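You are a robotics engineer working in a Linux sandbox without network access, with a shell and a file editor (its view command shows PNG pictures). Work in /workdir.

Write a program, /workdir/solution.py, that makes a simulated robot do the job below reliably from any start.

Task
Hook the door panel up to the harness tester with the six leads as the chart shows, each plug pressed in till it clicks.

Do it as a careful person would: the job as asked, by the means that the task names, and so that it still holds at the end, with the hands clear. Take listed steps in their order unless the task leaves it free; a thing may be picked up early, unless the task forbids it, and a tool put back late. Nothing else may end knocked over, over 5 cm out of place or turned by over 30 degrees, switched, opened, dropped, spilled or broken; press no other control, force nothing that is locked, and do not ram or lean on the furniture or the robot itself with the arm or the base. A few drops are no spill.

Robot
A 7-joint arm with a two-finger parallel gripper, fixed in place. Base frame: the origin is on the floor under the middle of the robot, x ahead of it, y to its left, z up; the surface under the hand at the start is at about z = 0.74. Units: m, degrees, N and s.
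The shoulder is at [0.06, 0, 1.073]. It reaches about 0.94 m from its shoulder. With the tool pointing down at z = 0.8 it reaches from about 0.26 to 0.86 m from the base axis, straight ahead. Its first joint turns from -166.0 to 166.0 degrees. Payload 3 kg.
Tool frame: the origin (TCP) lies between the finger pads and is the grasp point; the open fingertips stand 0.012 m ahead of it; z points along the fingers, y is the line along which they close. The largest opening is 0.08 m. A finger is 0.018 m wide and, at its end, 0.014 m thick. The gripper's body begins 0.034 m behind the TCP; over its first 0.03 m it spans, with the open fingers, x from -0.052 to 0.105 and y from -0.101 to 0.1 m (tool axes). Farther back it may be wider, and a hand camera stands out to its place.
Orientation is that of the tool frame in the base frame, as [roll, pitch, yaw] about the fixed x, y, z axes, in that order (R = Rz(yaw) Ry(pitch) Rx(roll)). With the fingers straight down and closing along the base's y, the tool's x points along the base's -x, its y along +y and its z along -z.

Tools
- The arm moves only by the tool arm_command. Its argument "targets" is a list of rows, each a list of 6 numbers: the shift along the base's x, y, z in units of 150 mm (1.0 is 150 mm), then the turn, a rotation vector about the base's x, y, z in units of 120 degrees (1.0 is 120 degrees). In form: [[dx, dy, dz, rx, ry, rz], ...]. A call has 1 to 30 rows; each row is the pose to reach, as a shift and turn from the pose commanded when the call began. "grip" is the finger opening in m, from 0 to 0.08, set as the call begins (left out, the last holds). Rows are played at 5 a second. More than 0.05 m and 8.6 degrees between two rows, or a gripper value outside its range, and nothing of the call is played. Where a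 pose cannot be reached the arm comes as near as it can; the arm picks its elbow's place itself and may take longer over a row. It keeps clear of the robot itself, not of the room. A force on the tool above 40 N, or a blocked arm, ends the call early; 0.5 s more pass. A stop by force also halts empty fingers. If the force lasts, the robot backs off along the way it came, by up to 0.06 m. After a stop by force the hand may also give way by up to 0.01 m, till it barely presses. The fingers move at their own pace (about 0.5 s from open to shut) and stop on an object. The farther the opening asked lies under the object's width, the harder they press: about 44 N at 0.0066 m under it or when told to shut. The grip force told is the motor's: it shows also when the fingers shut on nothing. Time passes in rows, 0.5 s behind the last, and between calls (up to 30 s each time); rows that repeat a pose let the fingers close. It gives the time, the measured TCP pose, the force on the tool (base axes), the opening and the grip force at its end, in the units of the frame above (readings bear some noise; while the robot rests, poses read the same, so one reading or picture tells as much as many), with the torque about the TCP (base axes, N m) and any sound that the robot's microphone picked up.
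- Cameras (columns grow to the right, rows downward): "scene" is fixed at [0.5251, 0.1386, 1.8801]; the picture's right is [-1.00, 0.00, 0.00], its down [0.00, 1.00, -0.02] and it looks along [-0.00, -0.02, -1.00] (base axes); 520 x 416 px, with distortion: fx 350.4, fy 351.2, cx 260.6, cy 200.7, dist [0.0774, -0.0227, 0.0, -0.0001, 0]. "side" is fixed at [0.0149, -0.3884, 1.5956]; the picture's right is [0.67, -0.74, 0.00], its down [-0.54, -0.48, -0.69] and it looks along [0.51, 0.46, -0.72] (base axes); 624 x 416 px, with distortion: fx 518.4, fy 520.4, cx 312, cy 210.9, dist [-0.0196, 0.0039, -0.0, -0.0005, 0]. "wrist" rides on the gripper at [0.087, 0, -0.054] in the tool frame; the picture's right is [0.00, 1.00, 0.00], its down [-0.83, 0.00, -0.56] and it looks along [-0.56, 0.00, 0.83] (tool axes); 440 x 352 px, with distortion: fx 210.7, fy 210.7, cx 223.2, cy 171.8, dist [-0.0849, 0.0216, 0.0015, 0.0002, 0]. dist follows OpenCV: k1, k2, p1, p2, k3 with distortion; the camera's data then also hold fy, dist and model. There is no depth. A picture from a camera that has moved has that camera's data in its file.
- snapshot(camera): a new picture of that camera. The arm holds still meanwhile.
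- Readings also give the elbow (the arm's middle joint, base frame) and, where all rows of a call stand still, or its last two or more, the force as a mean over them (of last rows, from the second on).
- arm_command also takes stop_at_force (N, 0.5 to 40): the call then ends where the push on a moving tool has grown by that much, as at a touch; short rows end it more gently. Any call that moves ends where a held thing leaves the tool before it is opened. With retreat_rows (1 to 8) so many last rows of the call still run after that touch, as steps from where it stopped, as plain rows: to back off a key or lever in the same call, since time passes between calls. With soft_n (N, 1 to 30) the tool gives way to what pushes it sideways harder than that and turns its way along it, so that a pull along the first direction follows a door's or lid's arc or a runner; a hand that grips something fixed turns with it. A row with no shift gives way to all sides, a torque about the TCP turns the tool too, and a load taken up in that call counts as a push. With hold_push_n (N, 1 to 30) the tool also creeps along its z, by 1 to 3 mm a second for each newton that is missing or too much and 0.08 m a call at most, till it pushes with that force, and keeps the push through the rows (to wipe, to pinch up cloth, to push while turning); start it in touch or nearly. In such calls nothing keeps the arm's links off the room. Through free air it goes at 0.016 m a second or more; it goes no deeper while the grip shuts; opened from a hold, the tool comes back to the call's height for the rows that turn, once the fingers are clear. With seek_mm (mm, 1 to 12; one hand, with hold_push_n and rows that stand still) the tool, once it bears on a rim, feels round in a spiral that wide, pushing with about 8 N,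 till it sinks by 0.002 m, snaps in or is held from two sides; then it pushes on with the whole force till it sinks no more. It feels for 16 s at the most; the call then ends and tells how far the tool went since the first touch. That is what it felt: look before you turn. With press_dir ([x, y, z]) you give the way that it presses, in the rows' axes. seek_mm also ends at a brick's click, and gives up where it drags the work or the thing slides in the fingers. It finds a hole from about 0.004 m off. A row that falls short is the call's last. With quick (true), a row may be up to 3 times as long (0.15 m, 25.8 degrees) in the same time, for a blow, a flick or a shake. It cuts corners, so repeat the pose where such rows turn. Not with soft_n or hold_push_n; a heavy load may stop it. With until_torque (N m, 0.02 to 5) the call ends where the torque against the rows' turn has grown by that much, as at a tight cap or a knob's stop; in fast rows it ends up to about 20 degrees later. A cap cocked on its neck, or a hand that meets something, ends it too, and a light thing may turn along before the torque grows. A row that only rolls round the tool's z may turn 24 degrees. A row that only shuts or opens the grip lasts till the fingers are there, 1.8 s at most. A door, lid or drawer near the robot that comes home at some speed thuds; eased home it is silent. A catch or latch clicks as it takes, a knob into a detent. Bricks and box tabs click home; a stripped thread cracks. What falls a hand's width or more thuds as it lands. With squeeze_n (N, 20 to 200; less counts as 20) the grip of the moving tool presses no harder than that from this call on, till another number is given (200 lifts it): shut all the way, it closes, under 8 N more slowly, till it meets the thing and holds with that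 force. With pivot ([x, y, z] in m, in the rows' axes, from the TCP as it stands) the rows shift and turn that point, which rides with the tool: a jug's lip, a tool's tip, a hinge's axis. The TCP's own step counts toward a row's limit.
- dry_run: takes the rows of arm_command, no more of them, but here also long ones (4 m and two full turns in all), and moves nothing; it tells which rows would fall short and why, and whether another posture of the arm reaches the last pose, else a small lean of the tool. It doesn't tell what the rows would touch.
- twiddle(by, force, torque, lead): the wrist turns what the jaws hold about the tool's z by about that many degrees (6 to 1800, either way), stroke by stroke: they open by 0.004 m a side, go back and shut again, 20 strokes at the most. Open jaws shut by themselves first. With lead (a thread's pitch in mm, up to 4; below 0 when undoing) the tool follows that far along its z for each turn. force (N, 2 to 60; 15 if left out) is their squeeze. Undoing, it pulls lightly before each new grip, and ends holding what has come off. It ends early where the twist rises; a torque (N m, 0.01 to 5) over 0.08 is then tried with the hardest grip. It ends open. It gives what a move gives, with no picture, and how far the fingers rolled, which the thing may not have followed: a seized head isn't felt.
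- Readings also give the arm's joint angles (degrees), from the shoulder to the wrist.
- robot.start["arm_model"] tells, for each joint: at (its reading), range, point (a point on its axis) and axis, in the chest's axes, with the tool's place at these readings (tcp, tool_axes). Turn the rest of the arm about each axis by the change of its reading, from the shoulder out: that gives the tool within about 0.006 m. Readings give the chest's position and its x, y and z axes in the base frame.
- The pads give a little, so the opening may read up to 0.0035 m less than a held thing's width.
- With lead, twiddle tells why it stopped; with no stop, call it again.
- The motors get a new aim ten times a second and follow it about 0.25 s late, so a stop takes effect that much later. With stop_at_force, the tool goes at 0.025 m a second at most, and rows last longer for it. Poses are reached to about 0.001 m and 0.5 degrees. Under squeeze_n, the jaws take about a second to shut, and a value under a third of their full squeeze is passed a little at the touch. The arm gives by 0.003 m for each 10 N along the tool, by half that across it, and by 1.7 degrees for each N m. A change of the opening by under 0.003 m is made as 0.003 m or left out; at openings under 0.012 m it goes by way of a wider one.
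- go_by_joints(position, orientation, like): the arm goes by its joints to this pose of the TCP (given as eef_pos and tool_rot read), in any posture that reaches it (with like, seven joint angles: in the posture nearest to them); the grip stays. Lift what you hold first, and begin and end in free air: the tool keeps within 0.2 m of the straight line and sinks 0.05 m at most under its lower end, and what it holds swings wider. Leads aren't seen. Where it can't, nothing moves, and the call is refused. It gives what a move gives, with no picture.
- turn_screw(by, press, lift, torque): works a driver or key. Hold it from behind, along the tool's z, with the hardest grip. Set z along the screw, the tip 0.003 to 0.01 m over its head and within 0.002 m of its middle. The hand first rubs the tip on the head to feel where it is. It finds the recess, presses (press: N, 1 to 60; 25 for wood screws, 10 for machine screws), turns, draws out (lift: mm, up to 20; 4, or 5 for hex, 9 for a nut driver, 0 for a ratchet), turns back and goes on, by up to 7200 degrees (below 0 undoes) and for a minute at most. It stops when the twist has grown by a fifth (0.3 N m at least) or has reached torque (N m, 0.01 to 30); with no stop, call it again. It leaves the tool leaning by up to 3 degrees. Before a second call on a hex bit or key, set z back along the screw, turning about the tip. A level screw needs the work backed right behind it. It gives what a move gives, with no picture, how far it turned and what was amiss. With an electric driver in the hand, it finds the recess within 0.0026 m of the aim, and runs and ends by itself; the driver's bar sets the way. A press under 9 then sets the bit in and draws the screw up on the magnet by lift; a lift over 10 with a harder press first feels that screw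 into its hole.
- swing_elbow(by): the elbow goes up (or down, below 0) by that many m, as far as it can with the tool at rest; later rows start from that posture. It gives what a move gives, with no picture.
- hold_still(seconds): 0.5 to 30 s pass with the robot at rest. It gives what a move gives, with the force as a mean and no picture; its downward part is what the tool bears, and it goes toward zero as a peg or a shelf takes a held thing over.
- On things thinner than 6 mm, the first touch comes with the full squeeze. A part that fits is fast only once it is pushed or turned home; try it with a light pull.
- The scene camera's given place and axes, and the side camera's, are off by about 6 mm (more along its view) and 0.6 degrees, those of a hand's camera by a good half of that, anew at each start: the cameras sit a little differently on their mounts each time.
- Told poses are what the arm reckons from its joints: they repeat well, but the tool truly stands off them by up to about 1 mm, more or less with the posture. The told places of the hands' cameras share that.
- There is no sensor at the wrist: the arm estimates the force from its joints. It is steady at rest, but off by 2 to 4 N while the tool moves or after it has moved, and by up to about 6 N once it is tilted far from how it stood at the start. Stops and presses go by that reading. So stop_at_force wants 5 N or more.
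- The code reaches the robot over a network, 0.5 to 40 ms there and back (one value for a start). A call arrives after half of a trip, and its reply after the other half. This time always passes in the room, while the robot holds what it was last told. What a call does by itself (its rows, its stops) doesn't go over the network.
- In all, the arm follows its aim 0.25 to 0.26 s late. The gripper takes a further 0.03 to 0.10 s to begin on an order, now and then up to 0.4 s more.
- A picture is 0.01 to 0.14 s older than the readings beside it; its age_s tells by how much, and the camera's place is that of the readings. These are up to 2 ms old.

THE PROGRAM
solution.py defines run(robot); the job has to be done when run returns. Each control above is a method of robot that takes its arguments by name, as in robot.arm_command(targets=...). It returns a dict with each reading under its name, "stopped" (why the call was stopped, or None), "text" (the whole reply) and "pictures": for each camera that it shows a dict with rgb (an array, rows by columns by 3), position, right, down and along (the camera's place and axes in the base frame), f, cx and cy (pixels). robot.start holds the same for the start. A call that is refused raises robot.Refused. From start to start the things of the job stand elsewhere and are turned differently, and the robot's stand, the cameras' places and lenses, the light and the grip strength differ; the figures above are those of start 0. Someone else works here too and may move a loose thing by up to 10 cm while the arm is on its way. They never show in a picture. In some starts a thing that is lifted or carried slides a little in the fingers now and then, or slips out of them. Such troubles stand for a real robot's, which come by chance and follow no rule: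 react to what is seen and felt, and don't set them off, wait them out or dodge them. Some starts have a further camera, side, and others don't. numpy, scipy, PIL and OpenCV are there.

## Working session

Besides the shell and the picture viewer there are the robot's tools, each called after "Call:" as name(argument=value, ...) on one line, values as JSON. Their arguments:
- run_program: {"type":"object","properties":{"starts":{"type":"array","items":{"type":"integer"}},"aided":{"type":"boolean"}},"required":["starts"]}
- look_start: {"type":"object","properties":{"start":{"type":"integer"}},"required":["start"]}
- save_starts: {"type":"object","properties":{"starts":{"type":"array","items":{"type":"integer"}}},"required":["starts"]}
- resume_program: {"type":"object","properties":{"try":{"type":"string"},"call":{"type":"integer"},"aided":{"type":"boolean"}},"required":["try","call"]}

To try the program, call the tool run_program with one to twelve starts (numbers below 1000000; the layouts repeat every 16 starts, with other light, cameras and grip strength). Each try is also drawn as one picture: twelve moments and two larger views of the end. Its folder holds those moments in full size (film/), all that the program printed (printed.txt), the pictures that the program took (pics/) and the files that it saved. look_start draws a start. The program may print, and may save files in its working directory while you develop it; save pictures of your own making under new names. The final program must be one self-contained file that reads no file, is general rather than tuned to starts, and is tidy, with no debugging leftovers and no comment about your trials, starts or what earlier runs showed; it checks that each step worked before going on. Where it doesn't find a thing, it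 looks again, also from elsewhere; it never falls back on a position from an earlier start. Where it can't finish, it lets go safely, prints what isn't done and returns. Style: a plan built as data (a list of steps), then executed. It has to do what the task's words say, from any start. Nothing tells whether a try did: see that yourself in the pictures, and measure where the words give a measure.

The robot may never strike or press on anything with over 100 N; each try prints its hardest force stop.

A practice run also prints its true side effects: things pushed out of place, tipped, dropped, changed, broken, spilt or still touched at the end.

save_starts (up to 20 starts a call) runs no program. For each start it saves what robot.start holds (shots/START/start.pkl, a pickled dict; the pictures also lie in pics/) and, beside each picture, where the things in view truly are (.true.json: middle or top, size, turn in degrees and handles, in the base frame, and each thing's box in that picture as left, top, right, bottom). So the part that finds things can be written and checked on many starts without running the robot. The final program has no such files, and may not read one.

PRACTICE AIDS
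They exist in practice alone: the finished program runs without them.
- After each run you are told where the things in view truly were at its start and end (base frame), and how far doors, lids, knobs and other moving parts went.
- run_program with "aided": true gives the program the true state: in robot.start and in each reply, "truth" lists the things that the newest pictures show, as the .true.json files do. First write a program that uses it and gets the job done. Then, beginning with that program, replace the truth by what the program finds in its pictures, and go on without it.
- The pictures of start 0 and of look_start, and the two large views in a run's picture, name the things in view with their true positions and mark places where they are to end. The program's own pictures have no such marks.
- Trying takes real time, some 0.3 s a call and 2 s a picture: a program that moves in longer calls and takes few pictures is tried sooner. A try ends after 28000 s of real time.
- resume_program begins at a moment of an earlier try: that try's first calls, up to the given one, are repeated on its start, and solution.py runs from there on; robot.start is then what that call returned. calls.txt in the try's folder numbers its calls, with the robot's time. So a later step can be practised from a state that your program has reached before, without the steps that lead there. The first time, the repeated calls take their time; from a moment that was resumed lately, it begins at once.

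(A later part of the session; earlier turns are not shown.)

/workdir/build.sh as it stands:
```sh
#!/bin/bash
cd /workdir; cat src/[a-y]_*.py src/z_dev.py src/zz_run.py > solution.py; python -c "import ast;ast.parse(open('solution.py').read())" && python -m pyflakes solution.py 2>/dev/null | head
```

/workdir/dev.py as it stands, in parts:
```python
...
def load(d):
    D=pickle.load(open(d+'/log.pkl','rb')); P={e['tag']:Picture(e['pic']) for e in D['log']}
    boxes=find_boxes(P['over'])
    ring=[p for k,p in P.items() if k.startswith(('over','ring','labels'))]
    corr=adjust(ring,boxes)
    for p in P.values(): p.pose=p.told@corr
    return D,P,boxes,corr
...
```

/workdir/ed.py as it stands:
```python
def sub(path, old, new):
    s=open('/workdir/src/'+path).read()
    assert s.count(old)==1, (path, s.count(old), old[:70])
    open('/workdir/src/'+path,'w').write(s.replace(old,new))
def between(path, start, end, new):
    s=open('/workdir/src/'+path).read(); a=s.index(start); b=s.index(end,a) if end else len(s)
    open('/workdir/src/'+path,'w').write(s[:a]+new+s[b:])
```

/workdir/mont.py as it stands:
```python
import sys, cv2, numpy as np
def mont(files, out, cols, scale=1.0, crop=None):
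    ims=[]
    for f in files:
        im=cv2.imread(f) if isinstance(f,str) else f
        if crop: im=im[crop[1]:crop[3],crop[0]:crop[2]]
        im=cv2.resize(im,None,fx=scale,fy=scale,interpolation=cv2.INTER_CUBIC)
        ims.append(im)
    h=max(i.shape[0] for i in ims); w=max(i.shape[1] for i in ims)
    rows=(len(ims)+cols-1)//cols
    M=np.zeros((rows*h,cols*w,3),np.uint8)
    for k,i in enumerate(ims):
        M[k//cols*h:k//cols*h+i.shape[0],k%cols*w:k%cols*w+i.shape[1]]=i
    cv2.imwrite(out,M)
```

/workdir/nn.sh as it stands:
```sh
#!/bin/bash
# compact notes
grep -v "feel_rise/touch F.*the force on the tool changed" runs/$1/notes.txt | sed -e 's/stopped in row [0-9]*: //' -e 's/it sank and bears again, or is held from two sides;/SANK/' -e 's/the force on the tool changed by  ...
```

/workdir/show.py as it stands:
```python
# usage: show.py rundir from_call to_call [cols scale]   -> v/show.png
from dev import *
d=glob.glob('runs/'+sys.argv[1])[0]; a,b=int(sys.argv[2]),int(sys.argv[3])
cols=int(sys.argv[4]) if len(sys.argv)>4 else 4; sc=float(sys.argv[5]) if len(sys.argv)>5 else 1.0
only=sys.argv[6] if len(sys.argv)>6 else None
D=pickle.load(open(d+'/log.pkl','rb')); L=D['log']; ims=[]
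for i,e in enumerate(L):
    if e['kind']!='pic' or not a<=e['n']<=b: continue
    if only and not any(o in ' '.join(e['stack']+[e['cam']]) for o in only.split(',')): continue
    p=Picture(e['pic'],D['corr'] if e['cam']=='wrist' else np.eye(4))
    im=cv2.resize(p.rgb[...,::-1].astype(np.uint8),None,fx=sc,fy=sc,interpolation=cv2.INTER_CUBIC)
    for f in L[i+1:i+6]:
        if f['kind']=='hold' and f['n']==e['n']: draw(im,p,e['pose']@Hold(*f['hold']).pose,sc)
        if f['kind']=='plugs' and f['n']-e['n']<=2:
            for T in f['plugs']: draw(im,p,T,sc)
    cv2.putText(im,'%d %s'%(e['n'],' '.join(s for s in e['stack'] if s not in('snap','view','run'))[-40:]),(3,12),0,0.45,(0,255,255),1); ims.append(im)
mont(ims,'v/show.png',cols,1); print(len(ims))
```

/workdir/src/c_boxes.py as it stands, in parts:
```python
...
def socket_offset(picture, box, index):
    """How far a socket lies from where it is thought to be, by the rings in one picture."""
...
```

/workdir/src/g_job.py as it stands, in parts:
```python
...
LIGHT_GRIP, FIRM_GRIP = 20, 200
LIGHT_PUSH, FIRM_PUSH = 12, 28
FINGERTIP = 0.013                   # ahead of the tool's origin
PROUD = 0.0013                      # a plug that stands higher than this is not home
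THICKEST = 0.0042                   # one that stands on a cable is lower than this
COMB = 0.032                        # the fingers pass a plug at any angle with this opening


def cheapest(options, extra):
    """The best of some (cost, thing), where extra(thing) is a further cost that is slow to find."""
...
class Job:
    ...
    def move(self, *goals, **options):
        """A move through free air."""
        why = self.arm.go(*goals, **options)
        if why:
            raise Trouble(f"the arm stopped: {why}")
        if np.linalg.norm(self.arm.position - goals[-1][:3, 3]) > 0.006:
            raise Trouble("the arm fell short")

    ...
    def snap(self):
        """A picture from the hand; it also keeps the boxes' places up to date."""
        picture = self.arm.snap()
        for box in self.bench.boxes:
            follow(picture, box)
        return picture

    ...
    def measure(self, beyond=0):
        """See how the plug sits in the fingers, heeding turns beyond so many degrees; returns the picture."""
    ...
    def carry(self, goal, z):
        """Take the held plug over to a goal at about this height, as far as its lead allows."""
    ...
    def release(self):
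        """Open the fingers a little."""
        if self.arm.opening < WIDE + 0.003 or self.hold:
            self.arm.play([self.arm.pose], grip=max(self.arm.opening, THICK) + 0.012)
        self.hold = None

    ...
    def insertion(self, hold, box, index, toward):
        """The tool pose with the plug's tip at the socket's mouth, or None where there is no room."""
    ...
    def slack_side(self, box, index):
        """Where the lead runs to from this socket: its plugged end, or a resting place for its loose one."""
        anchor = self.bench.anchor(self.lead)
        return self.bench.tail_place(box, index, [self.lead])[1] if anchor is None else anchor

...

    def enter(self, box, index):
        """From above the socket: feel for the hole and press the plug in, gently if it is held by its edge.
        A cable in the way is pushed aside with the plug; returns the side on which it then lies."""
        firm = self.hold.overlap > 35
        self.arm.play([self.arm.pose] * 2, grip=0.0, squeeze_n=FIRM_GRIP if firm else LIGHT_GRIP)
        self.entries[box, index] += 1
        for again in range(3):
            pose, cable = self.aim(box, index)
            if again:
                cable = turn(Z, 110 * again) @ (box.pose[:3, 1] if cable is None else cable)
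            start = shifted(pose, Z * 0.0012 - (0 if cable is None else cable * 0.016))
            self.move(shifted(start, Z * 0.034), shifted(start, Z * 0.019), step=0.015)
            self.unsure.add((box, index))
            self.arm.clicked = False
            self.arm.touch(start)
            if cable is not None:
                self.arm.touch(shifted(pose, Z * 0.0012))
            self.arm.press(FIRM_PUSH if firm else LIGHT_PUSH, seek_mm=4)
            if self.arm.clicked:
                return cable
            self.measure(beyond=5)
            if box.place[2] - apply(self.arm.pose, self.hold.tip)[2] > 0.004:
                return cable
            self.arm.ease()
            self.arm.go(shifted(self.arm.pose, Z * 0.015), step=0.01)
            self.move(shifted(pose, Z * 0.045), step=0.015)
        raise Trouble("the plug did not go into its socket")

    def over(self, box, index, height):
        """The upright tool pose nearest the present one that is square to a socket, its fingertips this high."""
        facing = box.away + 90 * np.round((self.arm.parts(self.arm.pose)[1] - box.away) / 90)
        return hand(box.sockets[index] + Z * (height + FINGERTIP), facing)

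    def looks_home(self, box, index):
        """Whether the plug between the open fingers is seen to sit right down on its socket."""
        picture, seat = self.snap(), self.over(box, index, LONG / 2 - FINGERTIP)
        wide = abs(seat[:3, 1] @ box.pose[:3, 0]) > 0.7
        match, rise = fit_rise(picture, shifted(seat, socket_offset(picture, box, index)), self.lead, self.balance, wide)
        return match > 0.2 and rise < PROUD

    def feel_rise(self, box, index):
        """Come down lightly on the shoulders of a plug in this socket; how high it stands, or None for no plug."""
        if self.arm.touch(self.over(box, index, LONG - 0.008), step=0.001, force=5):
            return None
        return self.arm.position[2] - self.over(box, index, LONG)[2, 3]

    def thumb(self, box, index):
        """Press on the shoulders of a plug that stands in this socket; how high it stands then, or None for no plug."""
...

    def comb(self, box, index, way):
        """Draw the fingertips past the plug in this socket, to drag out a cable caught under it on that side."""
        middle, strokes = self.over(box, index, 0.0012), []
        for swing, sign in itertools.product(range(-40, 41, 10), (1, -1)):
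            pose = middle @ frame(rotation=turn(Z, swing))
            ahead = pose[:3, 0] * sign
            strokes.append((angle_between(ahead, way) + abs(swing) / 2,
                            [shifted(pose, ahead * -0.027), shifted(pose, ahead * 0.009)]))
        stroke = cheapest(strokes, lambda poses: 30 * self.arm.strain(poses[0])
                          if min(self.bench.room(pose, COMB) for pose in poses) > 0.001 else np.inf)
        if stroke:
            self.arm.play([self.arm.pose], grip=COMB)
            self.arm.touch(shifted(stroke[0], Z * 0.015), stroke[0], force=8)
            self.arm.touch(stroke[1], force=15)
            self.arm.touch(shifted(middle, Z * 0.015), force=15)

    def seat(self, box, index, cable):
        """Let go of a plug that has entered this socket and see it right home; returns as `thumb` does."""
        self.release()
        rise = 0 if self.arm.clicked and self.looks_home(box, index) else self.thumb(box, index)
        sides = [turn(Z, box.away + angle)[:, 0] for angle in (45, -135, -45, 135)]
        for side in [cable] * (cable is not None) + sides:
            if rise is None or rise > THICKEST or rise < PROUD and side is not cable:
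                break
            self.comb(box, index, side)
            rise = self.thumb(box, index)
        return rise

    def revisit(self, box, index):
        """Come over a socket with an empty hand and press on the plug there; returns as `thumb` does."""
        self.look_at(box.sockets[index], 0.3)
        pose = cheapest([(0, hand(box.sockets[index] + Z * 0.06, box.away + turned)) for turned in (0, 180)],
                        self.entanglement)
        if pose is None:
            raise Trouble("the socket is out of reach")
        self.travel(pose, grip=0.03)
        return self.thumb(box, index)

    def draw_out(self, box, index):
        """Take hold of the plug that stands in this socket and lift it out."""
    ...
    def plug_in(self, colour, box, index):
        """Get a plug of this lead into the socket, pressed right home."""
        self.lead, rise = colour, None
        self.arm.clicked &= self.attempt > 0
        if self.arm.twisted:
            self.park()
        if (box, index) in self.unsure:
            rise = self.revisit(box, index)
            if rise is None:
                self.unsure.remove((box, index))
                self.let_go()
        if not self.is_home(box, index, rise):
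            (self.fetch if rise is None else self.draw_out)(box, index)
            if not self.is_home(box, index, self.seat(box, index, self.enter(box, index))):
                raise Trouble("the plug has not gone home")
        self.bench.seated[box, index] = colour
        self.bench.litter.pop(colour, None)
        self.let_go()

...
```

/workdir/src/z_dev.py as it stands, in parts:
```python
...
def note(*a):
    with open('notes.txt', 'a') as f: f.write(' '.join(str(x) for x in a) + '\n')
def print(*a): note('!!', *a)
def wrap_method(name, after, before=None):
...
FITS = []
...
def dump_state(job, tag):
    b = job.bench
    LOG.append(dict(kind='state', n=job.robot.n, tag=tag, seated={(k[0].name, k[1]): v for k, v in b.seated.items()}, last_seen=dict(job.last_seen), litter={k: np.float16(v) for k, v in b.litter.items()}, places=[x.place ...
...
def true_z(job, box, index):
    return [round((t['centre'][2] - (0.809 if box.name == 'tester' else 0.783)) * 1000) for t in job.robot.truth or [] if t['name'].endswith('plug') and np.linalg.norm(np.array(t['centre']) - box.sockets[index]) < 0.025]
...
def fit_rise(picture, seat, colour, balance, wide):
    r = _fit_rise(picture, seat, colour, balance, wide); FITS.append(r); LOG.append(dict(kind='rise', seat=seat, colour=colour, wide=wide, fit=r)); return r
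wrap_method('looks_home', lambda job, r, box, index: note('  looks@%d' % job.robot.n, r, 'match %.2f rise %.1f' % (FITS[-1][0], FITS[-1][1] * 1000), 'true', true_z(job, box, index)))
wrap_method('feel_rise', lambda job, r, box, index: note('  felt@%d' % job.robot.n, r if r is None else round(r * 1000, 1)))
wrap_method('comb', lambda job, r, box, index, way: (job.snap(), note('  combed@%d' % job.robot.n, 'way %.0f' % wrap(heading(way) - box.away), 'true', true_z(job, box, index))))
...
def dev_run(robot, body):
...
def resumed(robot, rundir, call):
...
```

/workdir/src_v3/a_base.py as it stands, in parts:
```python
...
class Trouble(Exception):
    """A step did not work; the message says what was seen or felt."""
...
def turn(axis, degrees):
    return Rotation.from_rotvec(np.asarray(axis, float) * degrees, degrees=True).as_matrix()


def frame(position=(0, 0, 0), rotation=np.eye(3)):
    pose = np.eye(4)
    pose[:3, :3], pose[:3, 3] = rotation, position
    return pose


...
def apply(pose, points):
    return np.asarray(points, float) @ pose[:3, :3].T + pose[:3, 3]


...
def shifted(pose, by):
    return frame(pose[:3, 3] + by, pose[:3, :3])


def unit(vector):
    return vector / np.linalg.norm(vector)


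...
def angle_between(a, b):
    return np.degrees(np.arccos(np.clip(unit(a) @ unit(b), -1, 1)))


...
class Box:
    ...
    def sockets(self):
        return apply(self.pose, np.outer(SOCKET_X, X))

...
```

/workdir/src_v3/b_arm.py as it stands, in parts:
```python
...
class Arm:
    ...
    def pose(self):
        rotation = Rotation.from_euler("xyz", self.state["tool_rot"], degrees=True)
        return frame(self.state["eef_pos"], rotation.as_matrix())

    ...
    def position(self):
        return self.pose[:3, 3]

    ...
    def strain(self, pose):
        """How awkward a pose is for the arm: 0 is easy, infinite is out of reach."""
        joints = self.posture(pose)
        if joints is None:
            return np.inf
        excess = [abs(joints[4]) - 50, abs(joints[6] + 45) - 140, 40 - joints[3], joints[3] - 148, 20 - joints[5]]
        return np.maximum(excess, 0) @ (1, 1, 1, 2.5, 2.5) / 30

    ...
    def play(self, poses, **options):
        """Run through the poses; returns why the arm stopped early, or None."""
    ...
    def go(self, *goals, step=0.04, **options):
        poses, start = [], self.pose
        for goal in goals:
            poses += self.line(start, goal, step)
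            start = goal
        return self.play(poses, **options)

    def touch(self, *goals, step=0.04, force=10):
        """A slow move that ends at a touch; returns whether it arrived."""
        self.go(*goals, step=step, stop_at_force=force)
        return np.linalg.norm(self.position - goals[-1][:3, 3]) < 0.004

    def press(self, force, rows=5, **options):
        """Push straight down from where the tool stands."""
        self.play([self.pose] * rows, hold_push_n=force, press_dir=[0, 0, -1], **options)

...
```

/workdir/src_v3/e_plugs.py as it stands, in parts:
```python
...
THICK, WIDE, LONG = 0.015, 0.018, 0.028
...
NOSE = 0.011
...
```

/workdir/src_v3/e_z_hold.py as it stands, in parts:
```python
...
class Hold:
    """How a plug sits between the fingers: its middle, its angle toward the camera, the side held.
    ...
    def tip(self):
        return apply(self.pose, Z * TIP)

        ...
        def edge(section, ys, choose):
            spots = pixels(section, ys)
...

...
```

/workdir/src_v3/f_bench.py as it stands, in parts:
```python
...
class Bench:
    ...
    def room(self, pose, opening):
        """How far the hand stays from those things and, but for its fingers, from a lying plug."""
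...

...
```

View /workdir/v/show.png

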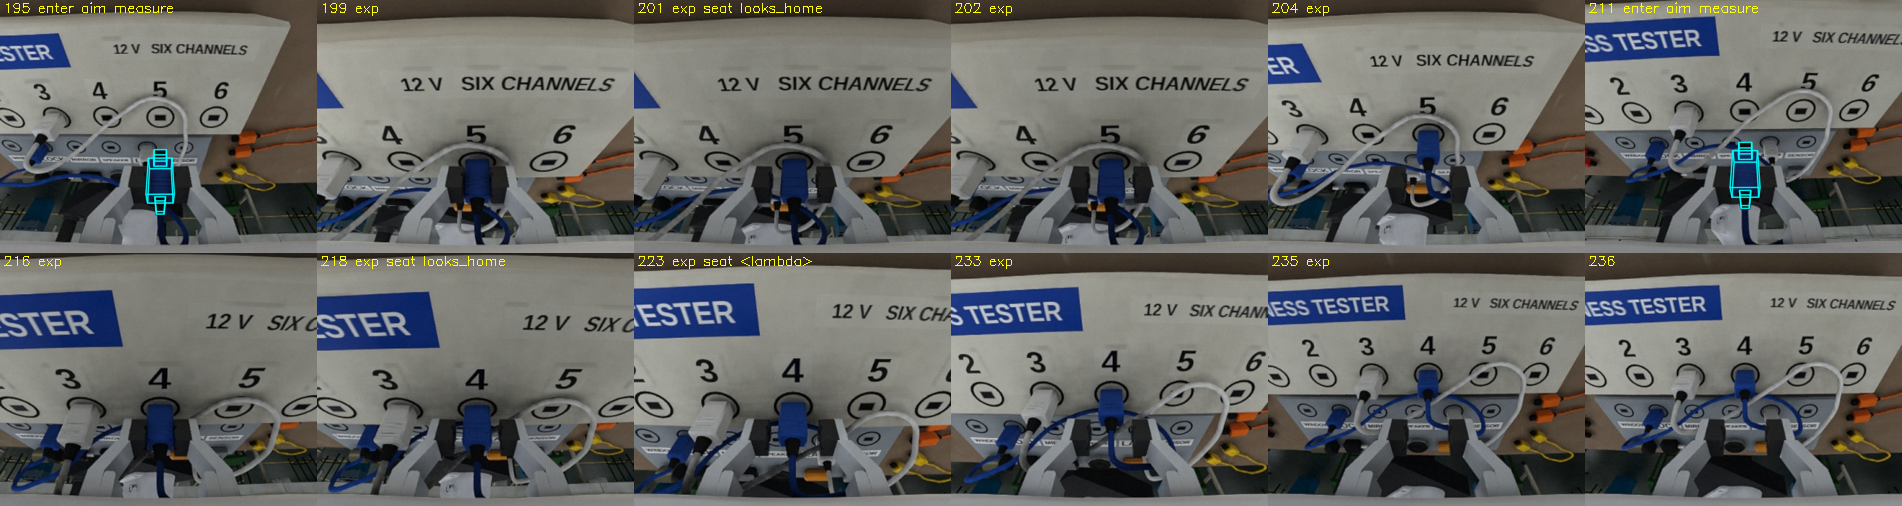

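```bash
cd /workdir && cat > src/zz_run.py <<'E'
def exp(robot):
    job = resumed(robot, '023_start22', 192); arm = job.arm
    D = pickle.load(open('/workdir/runs/023_start22/log.pkl', 'rb'))
    h = [e for e in D['log'] if e['kind'] == 'hold' and e['n'] <= 192][-1]
    job.lead, job.hold = 'blue', Hold(*h['hold'])
    box = job.bench.tester
    dump_state(job, ('blue', 'tester', 3))
    aim = job.aim
    for k, (index, way) in enumerate(((3, box.pose[:3, 1] * 1.3), (4, box.pose[:3, 1] * -2), (3, turn(Z, 45) @ box.pose[:3, 1] * 1.5))):
        job.carry(shifted(job.insertion(job.hold, box, index, job.slack_side(box, index)), Z * 0.045), arm.position[2])
        job.aim = lambda b, i: (aim(b, i)[0], way)
        cable = job.enter(box, index); job.snap()
        note('rise', job.seat(box, index, unit(cable))); job.snap()
        job.move(shifted(arm.pose, Z * 0.03)); job.snap()
        if k < 2: job.move(shifted(arm.pose, Z * -0.03)); job.draw_out(box, index)
def run(robot): dev_run(robot, exp)
E
./build.sh
```

```text
(no output)
```

Call:
resume_program(try="023_start22", call=192, aided=true)

```text
start 22: the program ran to its end; ended at 550 s after 99 calls; force stops 0; side effects: hk white lead is still touched; hk blue lead is still touched; picture: runs/026_start22/film.png
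truly, at the start (base frame, m): red lead middle [0.045, 0.597, 0.744]; red plug middle [0.054, 0.485, 0.748], turned -73.0 degrees; red plug middle [0.098, 0.497, 0.748], turned -73.0 degrees; green lead middle [0.065, 0.584, 0.745]; green plug middle [0.162, 0.523, 0.747], turned -167.0 degrees; green plug middle [0.172, 0.564, 0.747], turned -57.0 degrees; white lead middle [0.318, 0.695, 0.743]; white plug middle [0.4, 0.619, 0.747], turned -106.0 degrees; white plug middle [0.422, 0.653, 0.747], turned 9.0 degrees; yellow lead middle [0.476, -0.031, 0.743]; yellow plug middle [0.434, 0.073, 0.747], turned -41.0 degrees; yellow plug middle [0.473, 0.081, 0.747], turned 15.0 degrees; orange lead middle [0.604, 0.092, 0.743]; orange plug middle [0.501, 0.136, 0.747], turned -13.0 degrees; orange plug middle [0.523, 0.169, 0.747], turned -71.0 degrees; blue lead middle [0.681, 0.154, 0.743]
truly, at the end (base frame, m): red lead middle [0.045, 0.597, 0.744]; red plug middle [0.054, 0.485, 0.748], turned -73.0 degrees; red plug middle [0.098, 0.497, 0.748], turned -73.0 degrees; green lead middle [0.064, 0.584, 0.745]; green plug middle [0.162, 0.523, 0.747], turned -158.0 degrees; green plug middle [0.171, 0.565, 0.747], turned -50.0 degrees; white lead middle [0.454, 0.338, 0.839]; white plug middle [0.399, 0.409, 0.809], turned 47.0 degrees; white plug middle [0.409, 0.286, 0.783], turned 49.0 degrees; yellow lead middle [0.476, -0.031, 0.743]; yellow plug middle [0.434, 0.073, 0.747], turned -41.0 degrees; yellow plug middle [0.473, 0.081, 0.747], turned 15.0 degrees; orange lead middle [0.604, 0.092, 0.743]; orange plug middle [0.501, 0.136, 0.747], turned -13.0 degrees; orange plug middle [0.523, 0.169, 0.747], turned -71.0 degrees; blue lead middle [0.375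, 0.366, 0.836]
```

```bash
cd /workdir; ./nn.sh 026_start22; python show.py 026_start22 190 440 7 0.62 | tail -1
```

```text
keys ['stopped','text','clock','eef_pos','tool_rot','contact_force','torque','opening','finger_force','joint angles','elbow','ches
 hold@195 [-8.2,-0.1,12.2] 8 w1 ov84 guess [-8.0,12.0] 8 match 0.32 used 
 cable@195 -136
 call 199 exp/enter F [0,0,0] SANK snap [0.7,0.5,-8.9]
 looks@202 True match 0.32 rise -0.1 true
 combed@207 way 0 true
 felt@210 -0.1
rise -0.00014004280348944853
 call 219 exp/draw_out F [0,0,-1] pop
 drawn out@219
 hold@222 [0.1,-0.1,11.7] 8 w1 ov174 guess [-2.0,9.0] 10 match 0.34 used 
 call 226 exp/enter F [-1,-2,7] SANK snap [0.9,0.7,-5.7]
 looks@229 False match 0.35 rise 1.7 true
 felt@232 2.4
 call 233 exp/seat/thumb F [-8,-8,28] 
 call 234 seat/thumb/ease F [-3,-4,10] 
 felt@236 1.6
 call 237 exp/seat/thumb F [-6,-6,27] 
 call 238 seat/thumb/ease F [-3,-4,10] 
 felt@240 1.0
 combed@247 way -180 true
 felt@250 3.4
 call 251 exp/seat/thumb F [-6,-8,29] 
 felt@254 1.9
 call 255 exp/seat/thumb F [-7,-7,27] 
 call 256 seat/thumb/ease F [-2,-2,10] 
 felt@258 0.9
rise 0.0008599571965105524
 call 267 exp/draw_out F [1,0,0] pop
 drawn out@267
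 hold@270 [0.2,-0.1,10.9] 6 w1 ov184 guess [-2.0,9.0] 10 match 0.33 used 
 call 274 exp/enter F [2,0,-1] SANK snap [-0.1,0.0,-8.8]
 looks@277 True match 0.34 rise -0.1 true
 combed@282 way 45 true
 felt@285 -0.1
rise -0.00014004280348944853
END seated 3 t 549 cpu 6
19
```

View /workdir/v/show.png

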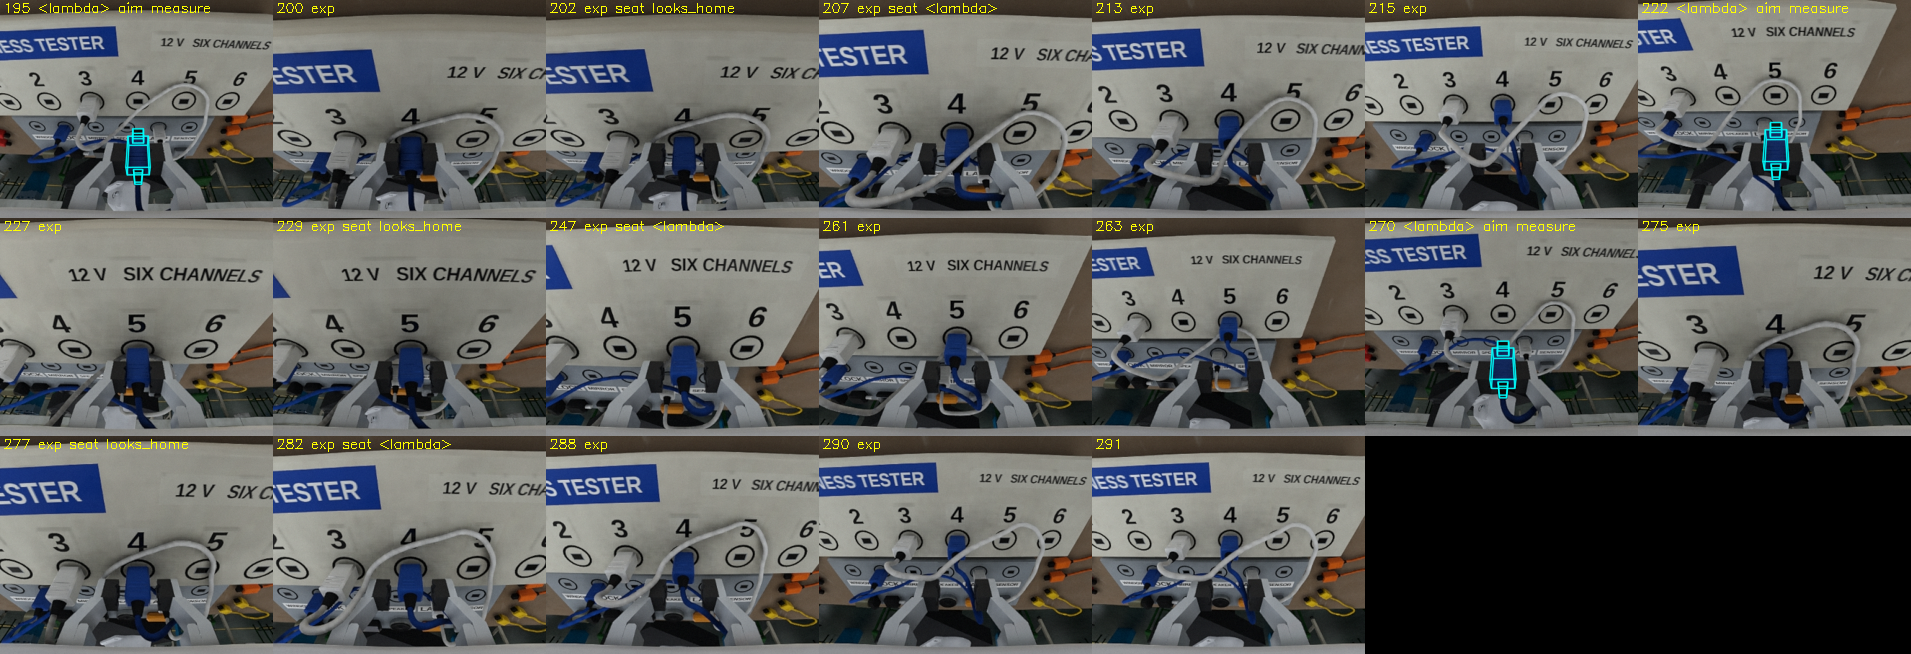

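```bash
cd /workdir && cat > t_dep.py <<'E'
from dev import *
for r in sys.argv[1:]:
    D=pickle.load(open('runs/'+r+'/log.pkl','rb')); L=D['log']; out=[]
    for i,e in enumerate(L):
        if e['kind']=='state': cur=e
        if e['kind']=='hold': h=Hold(*e['hold'])
        if e['kind']=='move' and 'seek_mm' in e['kw']:
            R=e['r']; pose=frame(R['eef_pos'],Rotation.from_euler('xyz',R['tool_rot'],degrees=True).as_matrix())
            top=cur['places'][cur['tag'][1]=='panel'][2]; rise=[f['fit'] for f in L[i+1:i+6] if f['kind']=='rise']
            out.append('%s%s%d%s %.1f/F%.0f%s'%(cur['tag'][0][0],cur['tag'][1][0].upper(),cur['tag'][2]+1,'S' if 'snap' in str(R.get('heard')) else '-',(apply(pose,h.tip)[2]-top+NOSE)*1000,R['contact_force'][2],'/v%.1f(%.2f)'%(rise[0][1]*1000,rise[0][0]) if rise else ''))
    print(r,' | '.join(out[:22]))
E
python t_dep.py 022_start16 022_start19 023_start21 023_start22 026_start22
```

```text
022_start16 wP5S 0.3/F3/v0.1(0.25) | wT3- 4.9/F-0 | bP2- 5.5/F8 | bT4- 4.5/F1 | rP1S 1.6/F-0/v0.7(0.22) | rP1S -0.7/F-0/v-0.3(0.24) | rT2S 0.8/F0/v0.2(0.34) | gP6S 0.5/F1/v0.3(0.27) | gT5S 0.6/F2/v0.1(0.23) | yT1- 4.0/F5 | yP3- 4.8/F5 | yP3- 1.9/F4 | yP3- 11.1/F6 | yP3S 1.0/F4/v-0.5(0.30) | oT6S 1.0/F2/v0.3(0.07) | oP4S 0.8/F1/v0.1(0.34)
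022_start19 wP5S 1.3/F-1/v0.2(0.22) | wT3S 1.1/F-1/v0.2(0.17) | bP2- 9.5/F8 | bP2S 0.6/F0/v0.7(0.31) | bT4S 0.8/F-1/v0.3(0.27) | rP1S 0.7/F-0/v0.2(0.34) | rT2S 1.1/F-0/v0.6(0.34) | gP6- 5.5/F1 | gT5S 1.0/F-1/v0.9(0.21) | yT1S 0.4/F-0/v-0.0(0.33) | yP3- 5.3/F-0 | oT6S 0.9/F-1/v-0.1(0.06) | oP4S 2.2/F0/v0.8(0.35) | oT6S 0.3/F3/v0.2(0.28)
023_start21 wP5S -0.1/F2/v0.1(0.28) | wT3S 1.2/F3/v1.4(0.26) | bP2- 2.1/F9 | bT4- 3.7/F1 | bT4- 4.4/F-0 | rP1S 0.5/F1/v0.1(0.36) | rT2- 3.7/F2 | gP6- 3.8/F1 | gT5S 0.7/F-1/v0.7(0.30) | yT1S 0.1/F1/v1.0(0.15) | yP3S 0.4/F1/v-0.1(0.38) | oT6S -0.7/F5/v0.2(0.32) | oP4S 0.3/F0/v0.1(0.08)
023_start22 wP5S 0.8/F1/v-0.4(0.26) | wT3- 15.5/F6 | wT3S 1.4/F1/v-0.2(0.24) | bP2S 0.9/F2/v-0.1(0.29) | bT4- 10.5/F8 | bT4- 9.8/F10 | bT4- 11.3/F9 | bT4- 3.1/F5 | bT4- 2.2/F3 | rP1S 0.7/F-1/v0.2(0.36) | rT2- 2.5/F3 | gP6S 0.5/F1/v-0.5(0.28) | gT5S 1.2/F2/v1.3(0.24) | yT1S 1.0/F0/v-0.1(0.32) | yP3- 13.8/F8 | yP3- 5.4/F1 | yP3- 3.1/F3 | yP3- 2.6/F4 | yP3- 2.6/F-0 | yP3- 3.1/F3 | yP3- 3.3/F3 | yP3- 2.5/F6
026_start22 bT4S 0.1/F-0/v-0.1(0.32) | bT4S 2.6/F7/v1.7(0.35) | bT4S 0.5/F-1/v-0.1(0.34)
```

```bash
cd /workdir && cat > /tmp/e3.py <<'E'
from ed import *
between('g_job.py','    def enter(self, box, index):','        self.entries[box, index] += 1','''    def enter(self, box, index, push):
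        """From above the socket: feel for the hole and press the plug in, gently if it is held by its edge.
        A cable in the way is pushed aside with the plug; returns the side on which it then lies."""
        firm = self.hold.overlap > 35
        self.arm.play([self.arm.pose] * 2, grip=0.0, squeeze_n=FIRM_GRIP if firm else LIGHT_GRIP)
''')
sub('g_job.py','self.arm.press(FIRM_PUSH if firm else LIGHT_PUSH, seek_mm=4)','self.arm.press(push if firm else min(push, LIGHT_PUSH), seek_mm=4)')
sub('g_job.py','LIGHT_PUSH, FIRM_PUSH = 12, 28','SOFT_PUSH, LIGHT_PUSH, FIRM_PUSH = 7, 12, 28')
sub('g_job.py','''COMB = 0.032                        # the fingers pass a plug at any angle with this opening
''','')
between('g_job.py','    def looks_home(self, box, index):','    def feel_rise(','''    def looks_home(self, box, index, limit):
        """Whether the plug between the open fingers is seen to stand less than this high on its socket."""
        picture, seat = self.snap(), self.over(box, index, LONG / 2 - FINGERTIP)
        wide = abs(seat[:3, 1] @ box.pose[:3, 0]) > 0.7
        match, rise = fit_rise(picture, shifted(seat, socket_offset(picture, box, index)), self.lead, self.balance, wide)
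        return match > 0.2 and rise < limit

''')
between('g_job.py','    def comb(self, box, index, way):','    def revisit(self','''    def comb(self, box, index, way):
        """Draw the fingertips past the plug in this socket, to drag out a cable that it rests on at that side."""
        middle, strokes = self.over(box, index, 0.0012), []
        for swing, sign in itertools.product(range(-40, 41, 10), (1, -1)):
            pose = middle @ frame(rotation=turn(Z, swing))
            ahead, opening = pose[:3, 0] * sign, np.abs(pose[:3, 1] @ box.pose[:3, :2]) @ (WIDE, THICK) + 0.005
            strokes.append((angle_between(ahead, way) + abs(swing) / 2,
                            (shifted(pose, ahead * -0.027), shifted(pose, ahead * 0.012), opening)))

        def extra(stroke):
            free = min(self.bench.room(pose, stroke[2]) for pose in stroke[:2]) > 0.001
            return 30 * self.arm.strain(stroke[0]) if free else np.inf

        stroke = cheapest(strokes, extra)
        if stroke:
            start, end, opening = stroke
            self.arm.play([self.arm.pose], grip=opening)
            self.arm.touch(shifted(start, Z * 0.015), start, force=8)
            self.arm.touch(end)
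            self.arm.touch(shifted(middle, Z * 0.015))

    def seat(self, box, index):
        """From above the socket: get the held plug right home and let go of it; returns as `thumb` does.
        One that may have pinched a cable goes in again softly, and the cable is combed out before the last push."""
        if not self.entries[box, index]:
            cable = self.enter(box, index, FIRM_PUSH)
            self.release()
            if self.arm.clicked and self.looks_home(box, index, PROUD if cable is None else 0.7 * PROUD):
                return 0
            if cable is None:
                return self.thumb(box, index)
            self.draw_out(box, index)
        cable = self.enter(box, index, SOFT_PUSH)
        self.release()
        for way in [turn(Z, box.away + angle)[:, 0] for angle in (45, -135, -45, 135)] if cable is None else [cable]:
            self.comb(box, index, way)
        return self.thumb(box, index)

''')
sub('g_job.py','self.seat(box, index, self.enter(box, index))','self.seat(box, index)')
sub('z_dev.py',"lambda job, r, box, index: note('  looks@","lambda job, r, box, index, lim: note('  looks@")
E
python /tmp/e3.py; cat > src/zz_run.py <<'E'
def exp(robot):
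    job = resumed(robot, '023_start22', 192); arm = job.arm
    D = pickle.load(open('/workdir/runs/023_start22/log.pkl', 'rb'))
    h = [e for e in D['log'] if e['kind'] == 'hold' and e['n'] <= 192][-1]
    job.lead, job.hold = 'blue', Hold(*h['hold'])
    box = job.bench.tester
    dump_state(job, ('blue', 'tester', 3))
    aim = job.aim
    for k, (index, way) in enumerate(((4, box.pose[:3, 1] * -2), (4, turn(Z, 50) @ box.pose[:3, 1] * -2.4))):
        job.carry(shifted(job.insertion(job.hold, box, index, job.slack_side(box, index)), Z * 0.045), arm.position[2])
        job.aim = lambda b, i: (aim(b, i)[0], way)
        note('rise', job.seat(box, index)); job.snap()
        job.move(shifted(arm.pose, Z * 0.03)); job.snap()
        job.move(shifted(arm.pose, Z * -0.03)); job.draw_out(box, index)
def run(robot): dev_run(robot, exp)
E
./build.sh
```

```text
(no output)
```

Call:
resume_program(try="023_start22", call=192, aided=true)

```text
start 22: the program ran to its end; ended at 498 s after 38 calls; force stops 0; side effects: hk blue lead b is still touched; hk blue lead is still touched; picture: runs/027_start22/film.png
truly, at the start (base frame, m): red lead middle [0.045, 0.597, 0.744]; red plug middle [0.054, 0.485, 0.748], turned -73.0 degrees; red plug middle [0.098, 0.497, 0.748], turned -73.0 degrees; green lead middle [0.065, 0.584, 0.745]; green plug middle [0.162, 0.523, 0.747], turned -167.0 degrees; green plug middle [0.172, 0.564, 0.747], turned -57.0 degrees; white lead middle [0.318, 0.695, 0.743]; white plug middle [0.4, 0.619, 0.747], turned -106.0 degrees; white plug middle [0.422, 0.653, 0.747], turned 9.0 degrees; yellow lead middle [0.476, -0.031, 0.743]; yellow plug middle [0.434, 0.073, 0.747], turned -41.0 degrees; yellow plug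 middle [0.473, 0.081, 0.747], turned 15.0 degrees; orange lead middle [0.604, 0.092, 0.743]; orange plug middle [0.501, 0.136, 0.747], turned -13.0 degrees; orange plug middle [0.523, 0.169, 0.747], turned -71.0 degrees; blue lead middle [0.681, 0.154, 0.743]
truly, at the end (base frame, m): red lead middle [0.045, 0.597, 0.744]; red plug middle [0.054, 0.485, 0.748], turned -73.0 degrees; red plug middle [0.098, 0.497, 0.748], turned -73.0 degrees; green lead middle [0.064, 0.584, 0.745]; green plug middle [0.162, 0.523, 0.747], turned -158.0 degrees; green plug middle [0.171, 0.565, 0.747], turned -50.0 degrees; white lead middle [0.446, 0.333, 0.824]; white plug middle [0.399, 0.408, 0.809], turned 47.0 degrees; white plug middle [0.409, 0.286, 0.783], turned 49.0 degrees; yellow lead middle [0.476, -0.031, 0.743]; yellow plug middle [0.434, 0.073, 0.747], turned -41.0 degrees; yellow plug middle [0.473, 0.081, 0.747], turned 15.0 degrees; orange lead middle [0.604, 0.092, 0.743]; orange plug middle [0.501, 0.136, 0.747], turned -13.0 degrees; orange plug middle [0.523, 0.169, 0.747], turned -71.0 degrees; blue lead middle [0.395, 0.354, 0.854]
```

```bash
cd /workdir; ./nn.sh 027_start22; python t_dep.py 027_start22; python show.py 027_start22 190 440 6 0.72 | tail -1
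```

```text
keys ['stopped','text','clock','eef_pos','tool_rot','contact_force','torque','opening','finger_force','joint angles','elbow','ches
 hold@195 [-8.0,-0.2,12.2] 8 w1 ov87 guess [-8.0,12.0] 8 match 0.32 used 
 call 199 exp/seat/enter F [0,0,0] SANK [2.4,0.9,-4.8]
 hold@200 [-10.7,0.0,12.6] 17 w1 ov39 guess [-8.0,12.0] 8 match 0.33 used 
 drawn out@204
 hold@206 [-1.0,-0.1,7.7] 8 w1 ov226 guess [-2.0,9.0] 10 match 0.32 used 
 call 210 exp/seat/enter F [0,0,0] SANK [-0.6,-0.4,-2.6]
 hold@211 [-1.0,0.1,8.3] 36 w1 ov202 guess [-1.0,8.0] 8 match 0.32 used 
 hold@214 [-0.3,0.1,7.1] 7 w1 ov234 guess [-1.0,8.0] 36 match 0.31 used 
 call 218 exp/seat/enter F [0,0,1] SANK [0.3,-0.5,-3.0]
 hold@219 [-1.4,-0.1,8.3] 36 w1 ov199 guess [-0.0,7.0] 7 match 0.30 used 
 hold@222 [-0.0,0.2,6.6] 7 w1 ov241 guess [-1.0,8.0] 36 match 0.32 used 
 call 226 exp/seat/enter F [0,0,-1] SANK [0.3,0.4,-3.6]
 hold@227 [-1.6,0.3,8.2] 33 w1 ov197 guess [-0.0,7.0] 7 match 0.31 used 
!!!! Traceback (most recent call last):
 File "solution.py",line 1889,in dev_run
 try: body(spy)
 ~~~~^^^^^
 File "solution.py",line 1918,in exp
 note('rise',job.seat(box,index)); job.snap()
 ~~~~~~~~^^^^^^^^^^^^
 File "solution.py",line 1661,in seat
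 cable = self.enter(box,index,SOFT_PUSH)
 File "solution.py",line 1593,in enter
 raise Trouble("the plug did not go into its socket")
<run_path>.Trouble: the plug did not go into its socket

END seated 3 t 498 cpu 5
027_start22 bT4- 3.8/F-0 | bT4- 6.5/F0 | bT4- 6.8/F1 | bT4- 6.9/F-1
9
```

View /workdir/v/show.png

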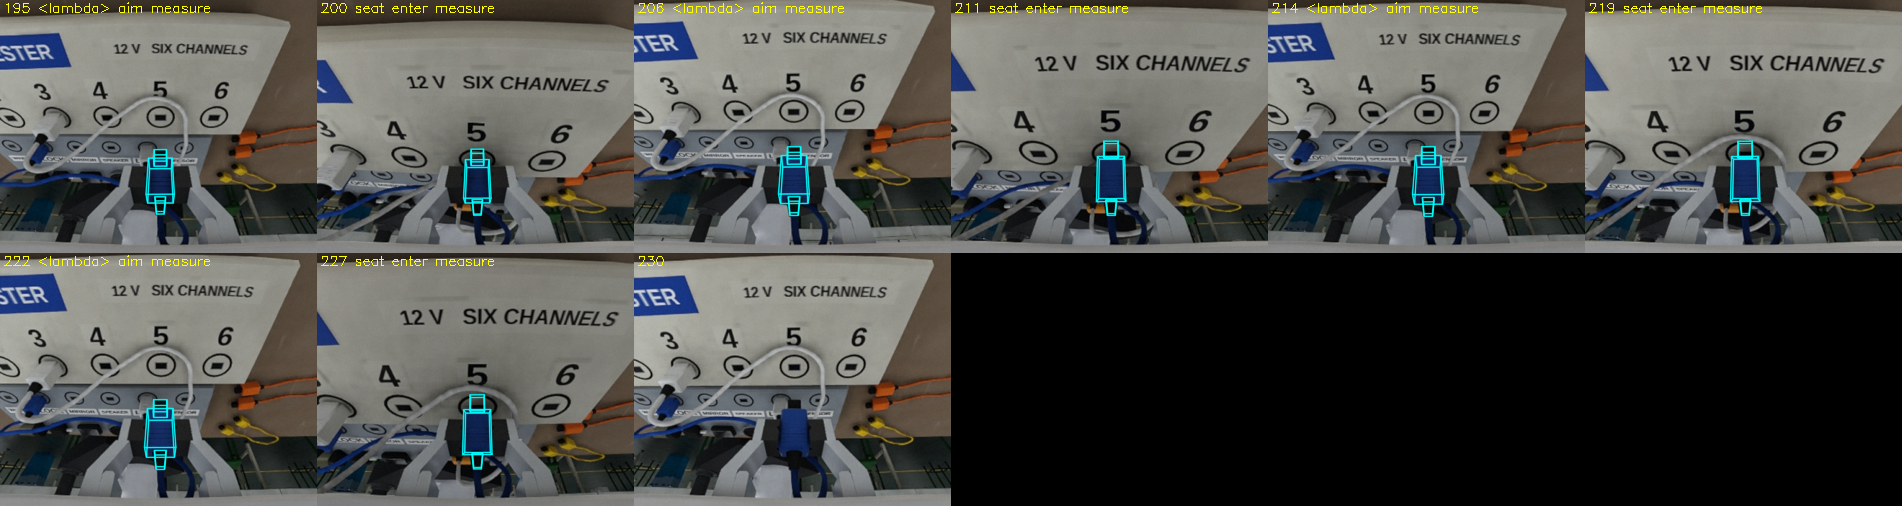

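```bash
cd /workdir && cat > /tmp/e4.py <<'E'
from ed import *
sub('g_job.py','    def enter(self, box, index, push):','    def enter(self, box, index):')
sub('g_job.py','self.arm.press(push if firm else min(push, LIGHT_PUSH), seek_mm=4)','self.arm.press(FIRM_PUSH if firm else LIGHT_PUSH, seek_mm=4)')
sub('g_job.py','''            if again:
                cable = turn(Z, 110 * again) @ (box.pose[:3, 1] if cable is None else cable)
''','''            if again or self.entries[box, index] > 1:
                cable = turn(Z, 110 * (again + self.entries[box, index] - 1)) @ (X if cable is None else cable)
''')
sub('g_job.py','''            self.measure(beyond=5)
            if box.place[2] - apply(self.arm.pose, self.hold.tip)[2] > 0.004:
                return cable
''','''            tip = apply(self.arm.pose, self.hold.tip) - box.sockets[index]
            if tip[2] < -0.0035 and np.linalg.norm(tip[:2]) < 0.0035:
                return cable
''')
between('g_job.py','    def looks_home(self, box, index, limit):','    def feel_rise(','''    def see_rise(self, box, index):
        """How high the plug between the open fingers is seen to stand on its socket, or None if it does not show."""
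        picture, seat = self.snap(), self.over(box, index, LONG / 2 - FINGERTIP)
        wide = abs(seat[:3, 1] @ box.pose[:3, 0]) > 0.7
        match, rise = fit_rise(picture, shifted(seat, socket_offset(picture, box, index)), self.lead, self.balance, wide)
        return rise if match > 0.2 else None

''')
between('g_job.py','    def comb(self, box, index, way):','    def revisit(self','''    def loosen(self, box, index):
        """Draw the plug in this socket half out, so that it pinches nothing."""
        pose, pops = self.over(box, index, 0.011), self.arm.pops
        if not self.arm.touch(pose):
            raise Trouble("something was in the way")
        self.arm.play([pose], grip=0.0, squeeze_n=FIRM_GRIP)
        self.arm.go(shifted(pose, Z * (0.008 if self.arm.clicked else 0.004)), step=0.002)
        self.arm.clicked, self.arm.pops = False, pops
        self.arm.press(SOFT_PUSH, seek_mm=2)
        self.arm.play([self.arm.pose], grip=self.arm.opening + 0.007)

    def comb(self, box, index, side):
        """Sweep cables from under that side of a loose plug with the fingertips, and inch it home while they
        hold them off."""
        low, opening = self.over(box, index, 0.0012), self.arm.opening
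        ahead = low[:3, 0] * np.copysign(1, low[:3, 0] @ side)
        start = next((pose for pose in (shifted(low, ahead * -by) for by in (0.042, 0.034, 0.026))
                      if self.bench.room(pose, opening) > 0.001), low)
        self.arm.touch(shifted(start, Z * 0.018), start, force=8)
        if self.arm.touch(shifted(low, ahead * 0.006)):
            for _ in range(4):
                self.arm.go(shifted(low, ahead * 0.006 + Z * 0.0012))
                self.arm.play([self.arm.pose], grip=0.0, squeeze_n=FIRM_GRIP)
                self.arm.touch(shifted(self.arm.pose, Z * -0.012), step=0.0015, force=FIRM_PUSH - 4)
                self.arm.play([self.arm.pose], grip=opening)
                if self.arm.clicked:
                    break
        self.arm.touch(self.over(box, index, 0.014))

    def seat(self, box, index):
        """From above the socket: get the held plug right home with no cable pinched, and let go of it;
        returns as `thumb` does."""
        cable = self.enter(box, index)
        self.release()
        for side in [] if cable is None else [cable, -cable]:
            rise = self.see_rise(box, index) if self.arm.clicked else THICKEST
            if side is cable and (rise is None or rise > 0.7 * PROUD) or rise is not None and rise > PROUD:
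                self.loosen(box, index)
                self.comb(box, index, side)
            elif rise is not None:
                return rise
        rise = self.see_rise(box, index) if self.arm.clicked else None
        return self.thumb(box, index) if rise is None or rise > PROUD else rise

''')
between('z_dev.py',"wrap_method('looks_home'","wrap_method('feel_rise'","wrap_method('see_rise', lambda job, r, box, index: note('  looks@%d' % job.robot.n, r is not None and r < PROUD, 'match %.2f rise %.1f' % (FITS[-1][0], FITS[-1][1] * 1000), 'true', true_z(job, box, index)))\nwrap_method('loosen', lambda job, r, box, index: (job.snap(), note('  loosened@%d' % job.robot.n, 'true', true_z(job, box, index))))\n")
E
python /tmp/e4.py; ./build.sh
```

```text
(no output)
```

Call:
resume_program(try="023_start22", call=192, aided=true)

```text
start 22: the program ran to its end; ended at 514 s after 60 calls; force stops 0; side effects: hk white lead is still touched; hk blue lead is still touched; picture: runs/028_start22/film.png
truly, at the start (base frame, m): red lead middle [0.045, 0.597, 0.744]; red plug middle [0.054, 0.485, 0.748], turned -73.0 degrees; red plug middle [0.098, 0.497, 0.748], turned -73.0 degrees; green lead middle [0.065, 0.584, 0.745]; green plug middle [0.162, 0.523, 0.747], turned -167.0 degrees; green plug middle [0.172, 0.564, 0.747], turned -57.0 degrees; white lead middle [0.318, 0.695, 0.743]; white plug middle [0.4, 0.619, 0.747], turned -106.0 degrees; white plug middle [0.422, 0.653, 0.747], turned 9.0 degrees; yellow lead middle [0.476, -0.031, 0.743]; yellow plug middle [0.434, 0.073, 0.747], turned -41.0 degrees; yellow plug middle [0.473, 0.081, 0.747], turned 15.0 degrees; orange lead middle [0.604, 0.092, 0.743]; orange plug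 middle [0.501, 0.136, 0.747], turned -13.0 degrees; orange plug middle [0.523, 0.169, 0.747], turned -71.0 degrees; blue lead middle [0.681, 0.154, 0.743]
truly, at the end (base frame, m): red lead middle [0.045, 0.597, 0.744]; red plug middle [0.054, 0.485, 0.748], turned -73.0 degrees; red plug middle [0.098, 0.497, 0.748], turned -73.0 degrees; green lead middle [0.064, 0.584, 0.745]; green plug middle [0.162, 0.523, 0.747], turned -158.0 degrees; green plug middle [0.171, 0.565, 0.747], turned -50.0 degrees; white lead middle [0.444, 0.326, 0.856]; white plug middle [0.399, 0.408, 0.809], turned 47.0 degrees; white plug middle [0.409, 0.286, 0.783], turned 48.0 degrees; yellow lead middle [0.476, -0.031, 0.743]; yellow plug middle [0.434, 0.073, 0.747], turned -41.0 degrees; yellow plug middle [0.473, 0.081, 0.747], turned 15.0 degrees; orange lead middle [0.604, 0.092, 0.743]; orange plug middle [0.501, 0.136, 0.747], turned -13.0 degrees; orange plug middle [0.523, 0.169, 0.747], turned -71.0 degrees; blue lead middle [0.398, 0.362, 0.846]
```

```bash
cd /workdir; ./nn.sh 028_start22; python show.py 028_start22 190 440 6 0.72 | tail -1
```

```text
keys ['stopped','text','clock','eef_pos','tool_rot','contact_force','torque','opening','finger_force','joint angles','elbow','ches
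 hold@195 [-8.1,-0.2,12.2] 8 w1 ov86 guess [-8.0,12.0] 8 match 0.32 used 
 call 199 exp/seat/enter F [1,0,1] SANK [1.3,1.3,-6.3]
 call 204 exp/seat/loosen F [0,-1,0] SANK [-0.4,-0.6,0.0]
 loosened@206 true
 call 211 seat/comb/touch F [0,0,3] TOUCH 
 call 215 seat/comb/touch F [0,-1,3] TOUCH 
 call 219 seat/comb/touch F [1,0,2] TOUCH 
 call 223 seat/comb/touch F [1,0,2] TOUCH snap
 combed@226 way -180 true
 looks@227 False match 0.33 rise 2.2 true
 call 230 exp/seat/loosen F [-3,-4,0] pop
 call 231 exp/seat/loosen F [0,-1,-1] SANK [-0.9,-0.6,-4.1]
 loosened@233 true
 call 235 seat/comb/touch F [0,0,0] TOUCH 
 call 236 seat/comb/touch F [-3,-3,2] TOUCH 
 combed@237 way 0 true
 felt@240 None
rise None
 call 247 exp/draw_out/touch F [1,-2,3] TOUCH 
 drawn out@249
!!!! Traceback (most recent call last):
 File "solution.py",line 1896,in dev_run
 try: body(spy)
 ~~~~^^^^^
 File "solution.py",line 1925,in exp
 note('rise',job.seat(box,index)); job.snap()
 ~~~~~~~~^^^^^^^^^^^^
 File "solution.py",line 1661,in seat
 cable = self.enter(box,index)
 File "solution.py",line 1574,in enter
 pose,cable = self.aim(box,index)
 ~~~~~~~~^^^^^^^^^^^^
 File "solution.py",line 1924,in <lambda>
 job.aim = lambda b,i: (aim(b,i)[0],way)
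 ~~~^^^^^^
 File "solution.py",line 1823,in wrapped
 try: r = f(self,*a,**k)
 ~^^^^^^^^^^^^^^^
 File "solution.py",line 1557,in aim
 picture = self.measure()
 File "solution.py",line 1823,in wrapped
 try: r = f(self,*a,**k)
 ~^^^^^^^^^^^^^^^
 File "solution.py",line 1352,in measure
 raise Trouble(f"the fingers stand at {self.arm.opening:.4f} m: the plug is askew or has slipped out")
<run_path>.Trouble: the fingers stand at 0.0027 m: the plug is askew or has slipped out

END seated 3 t 514 cpu 2
9
```

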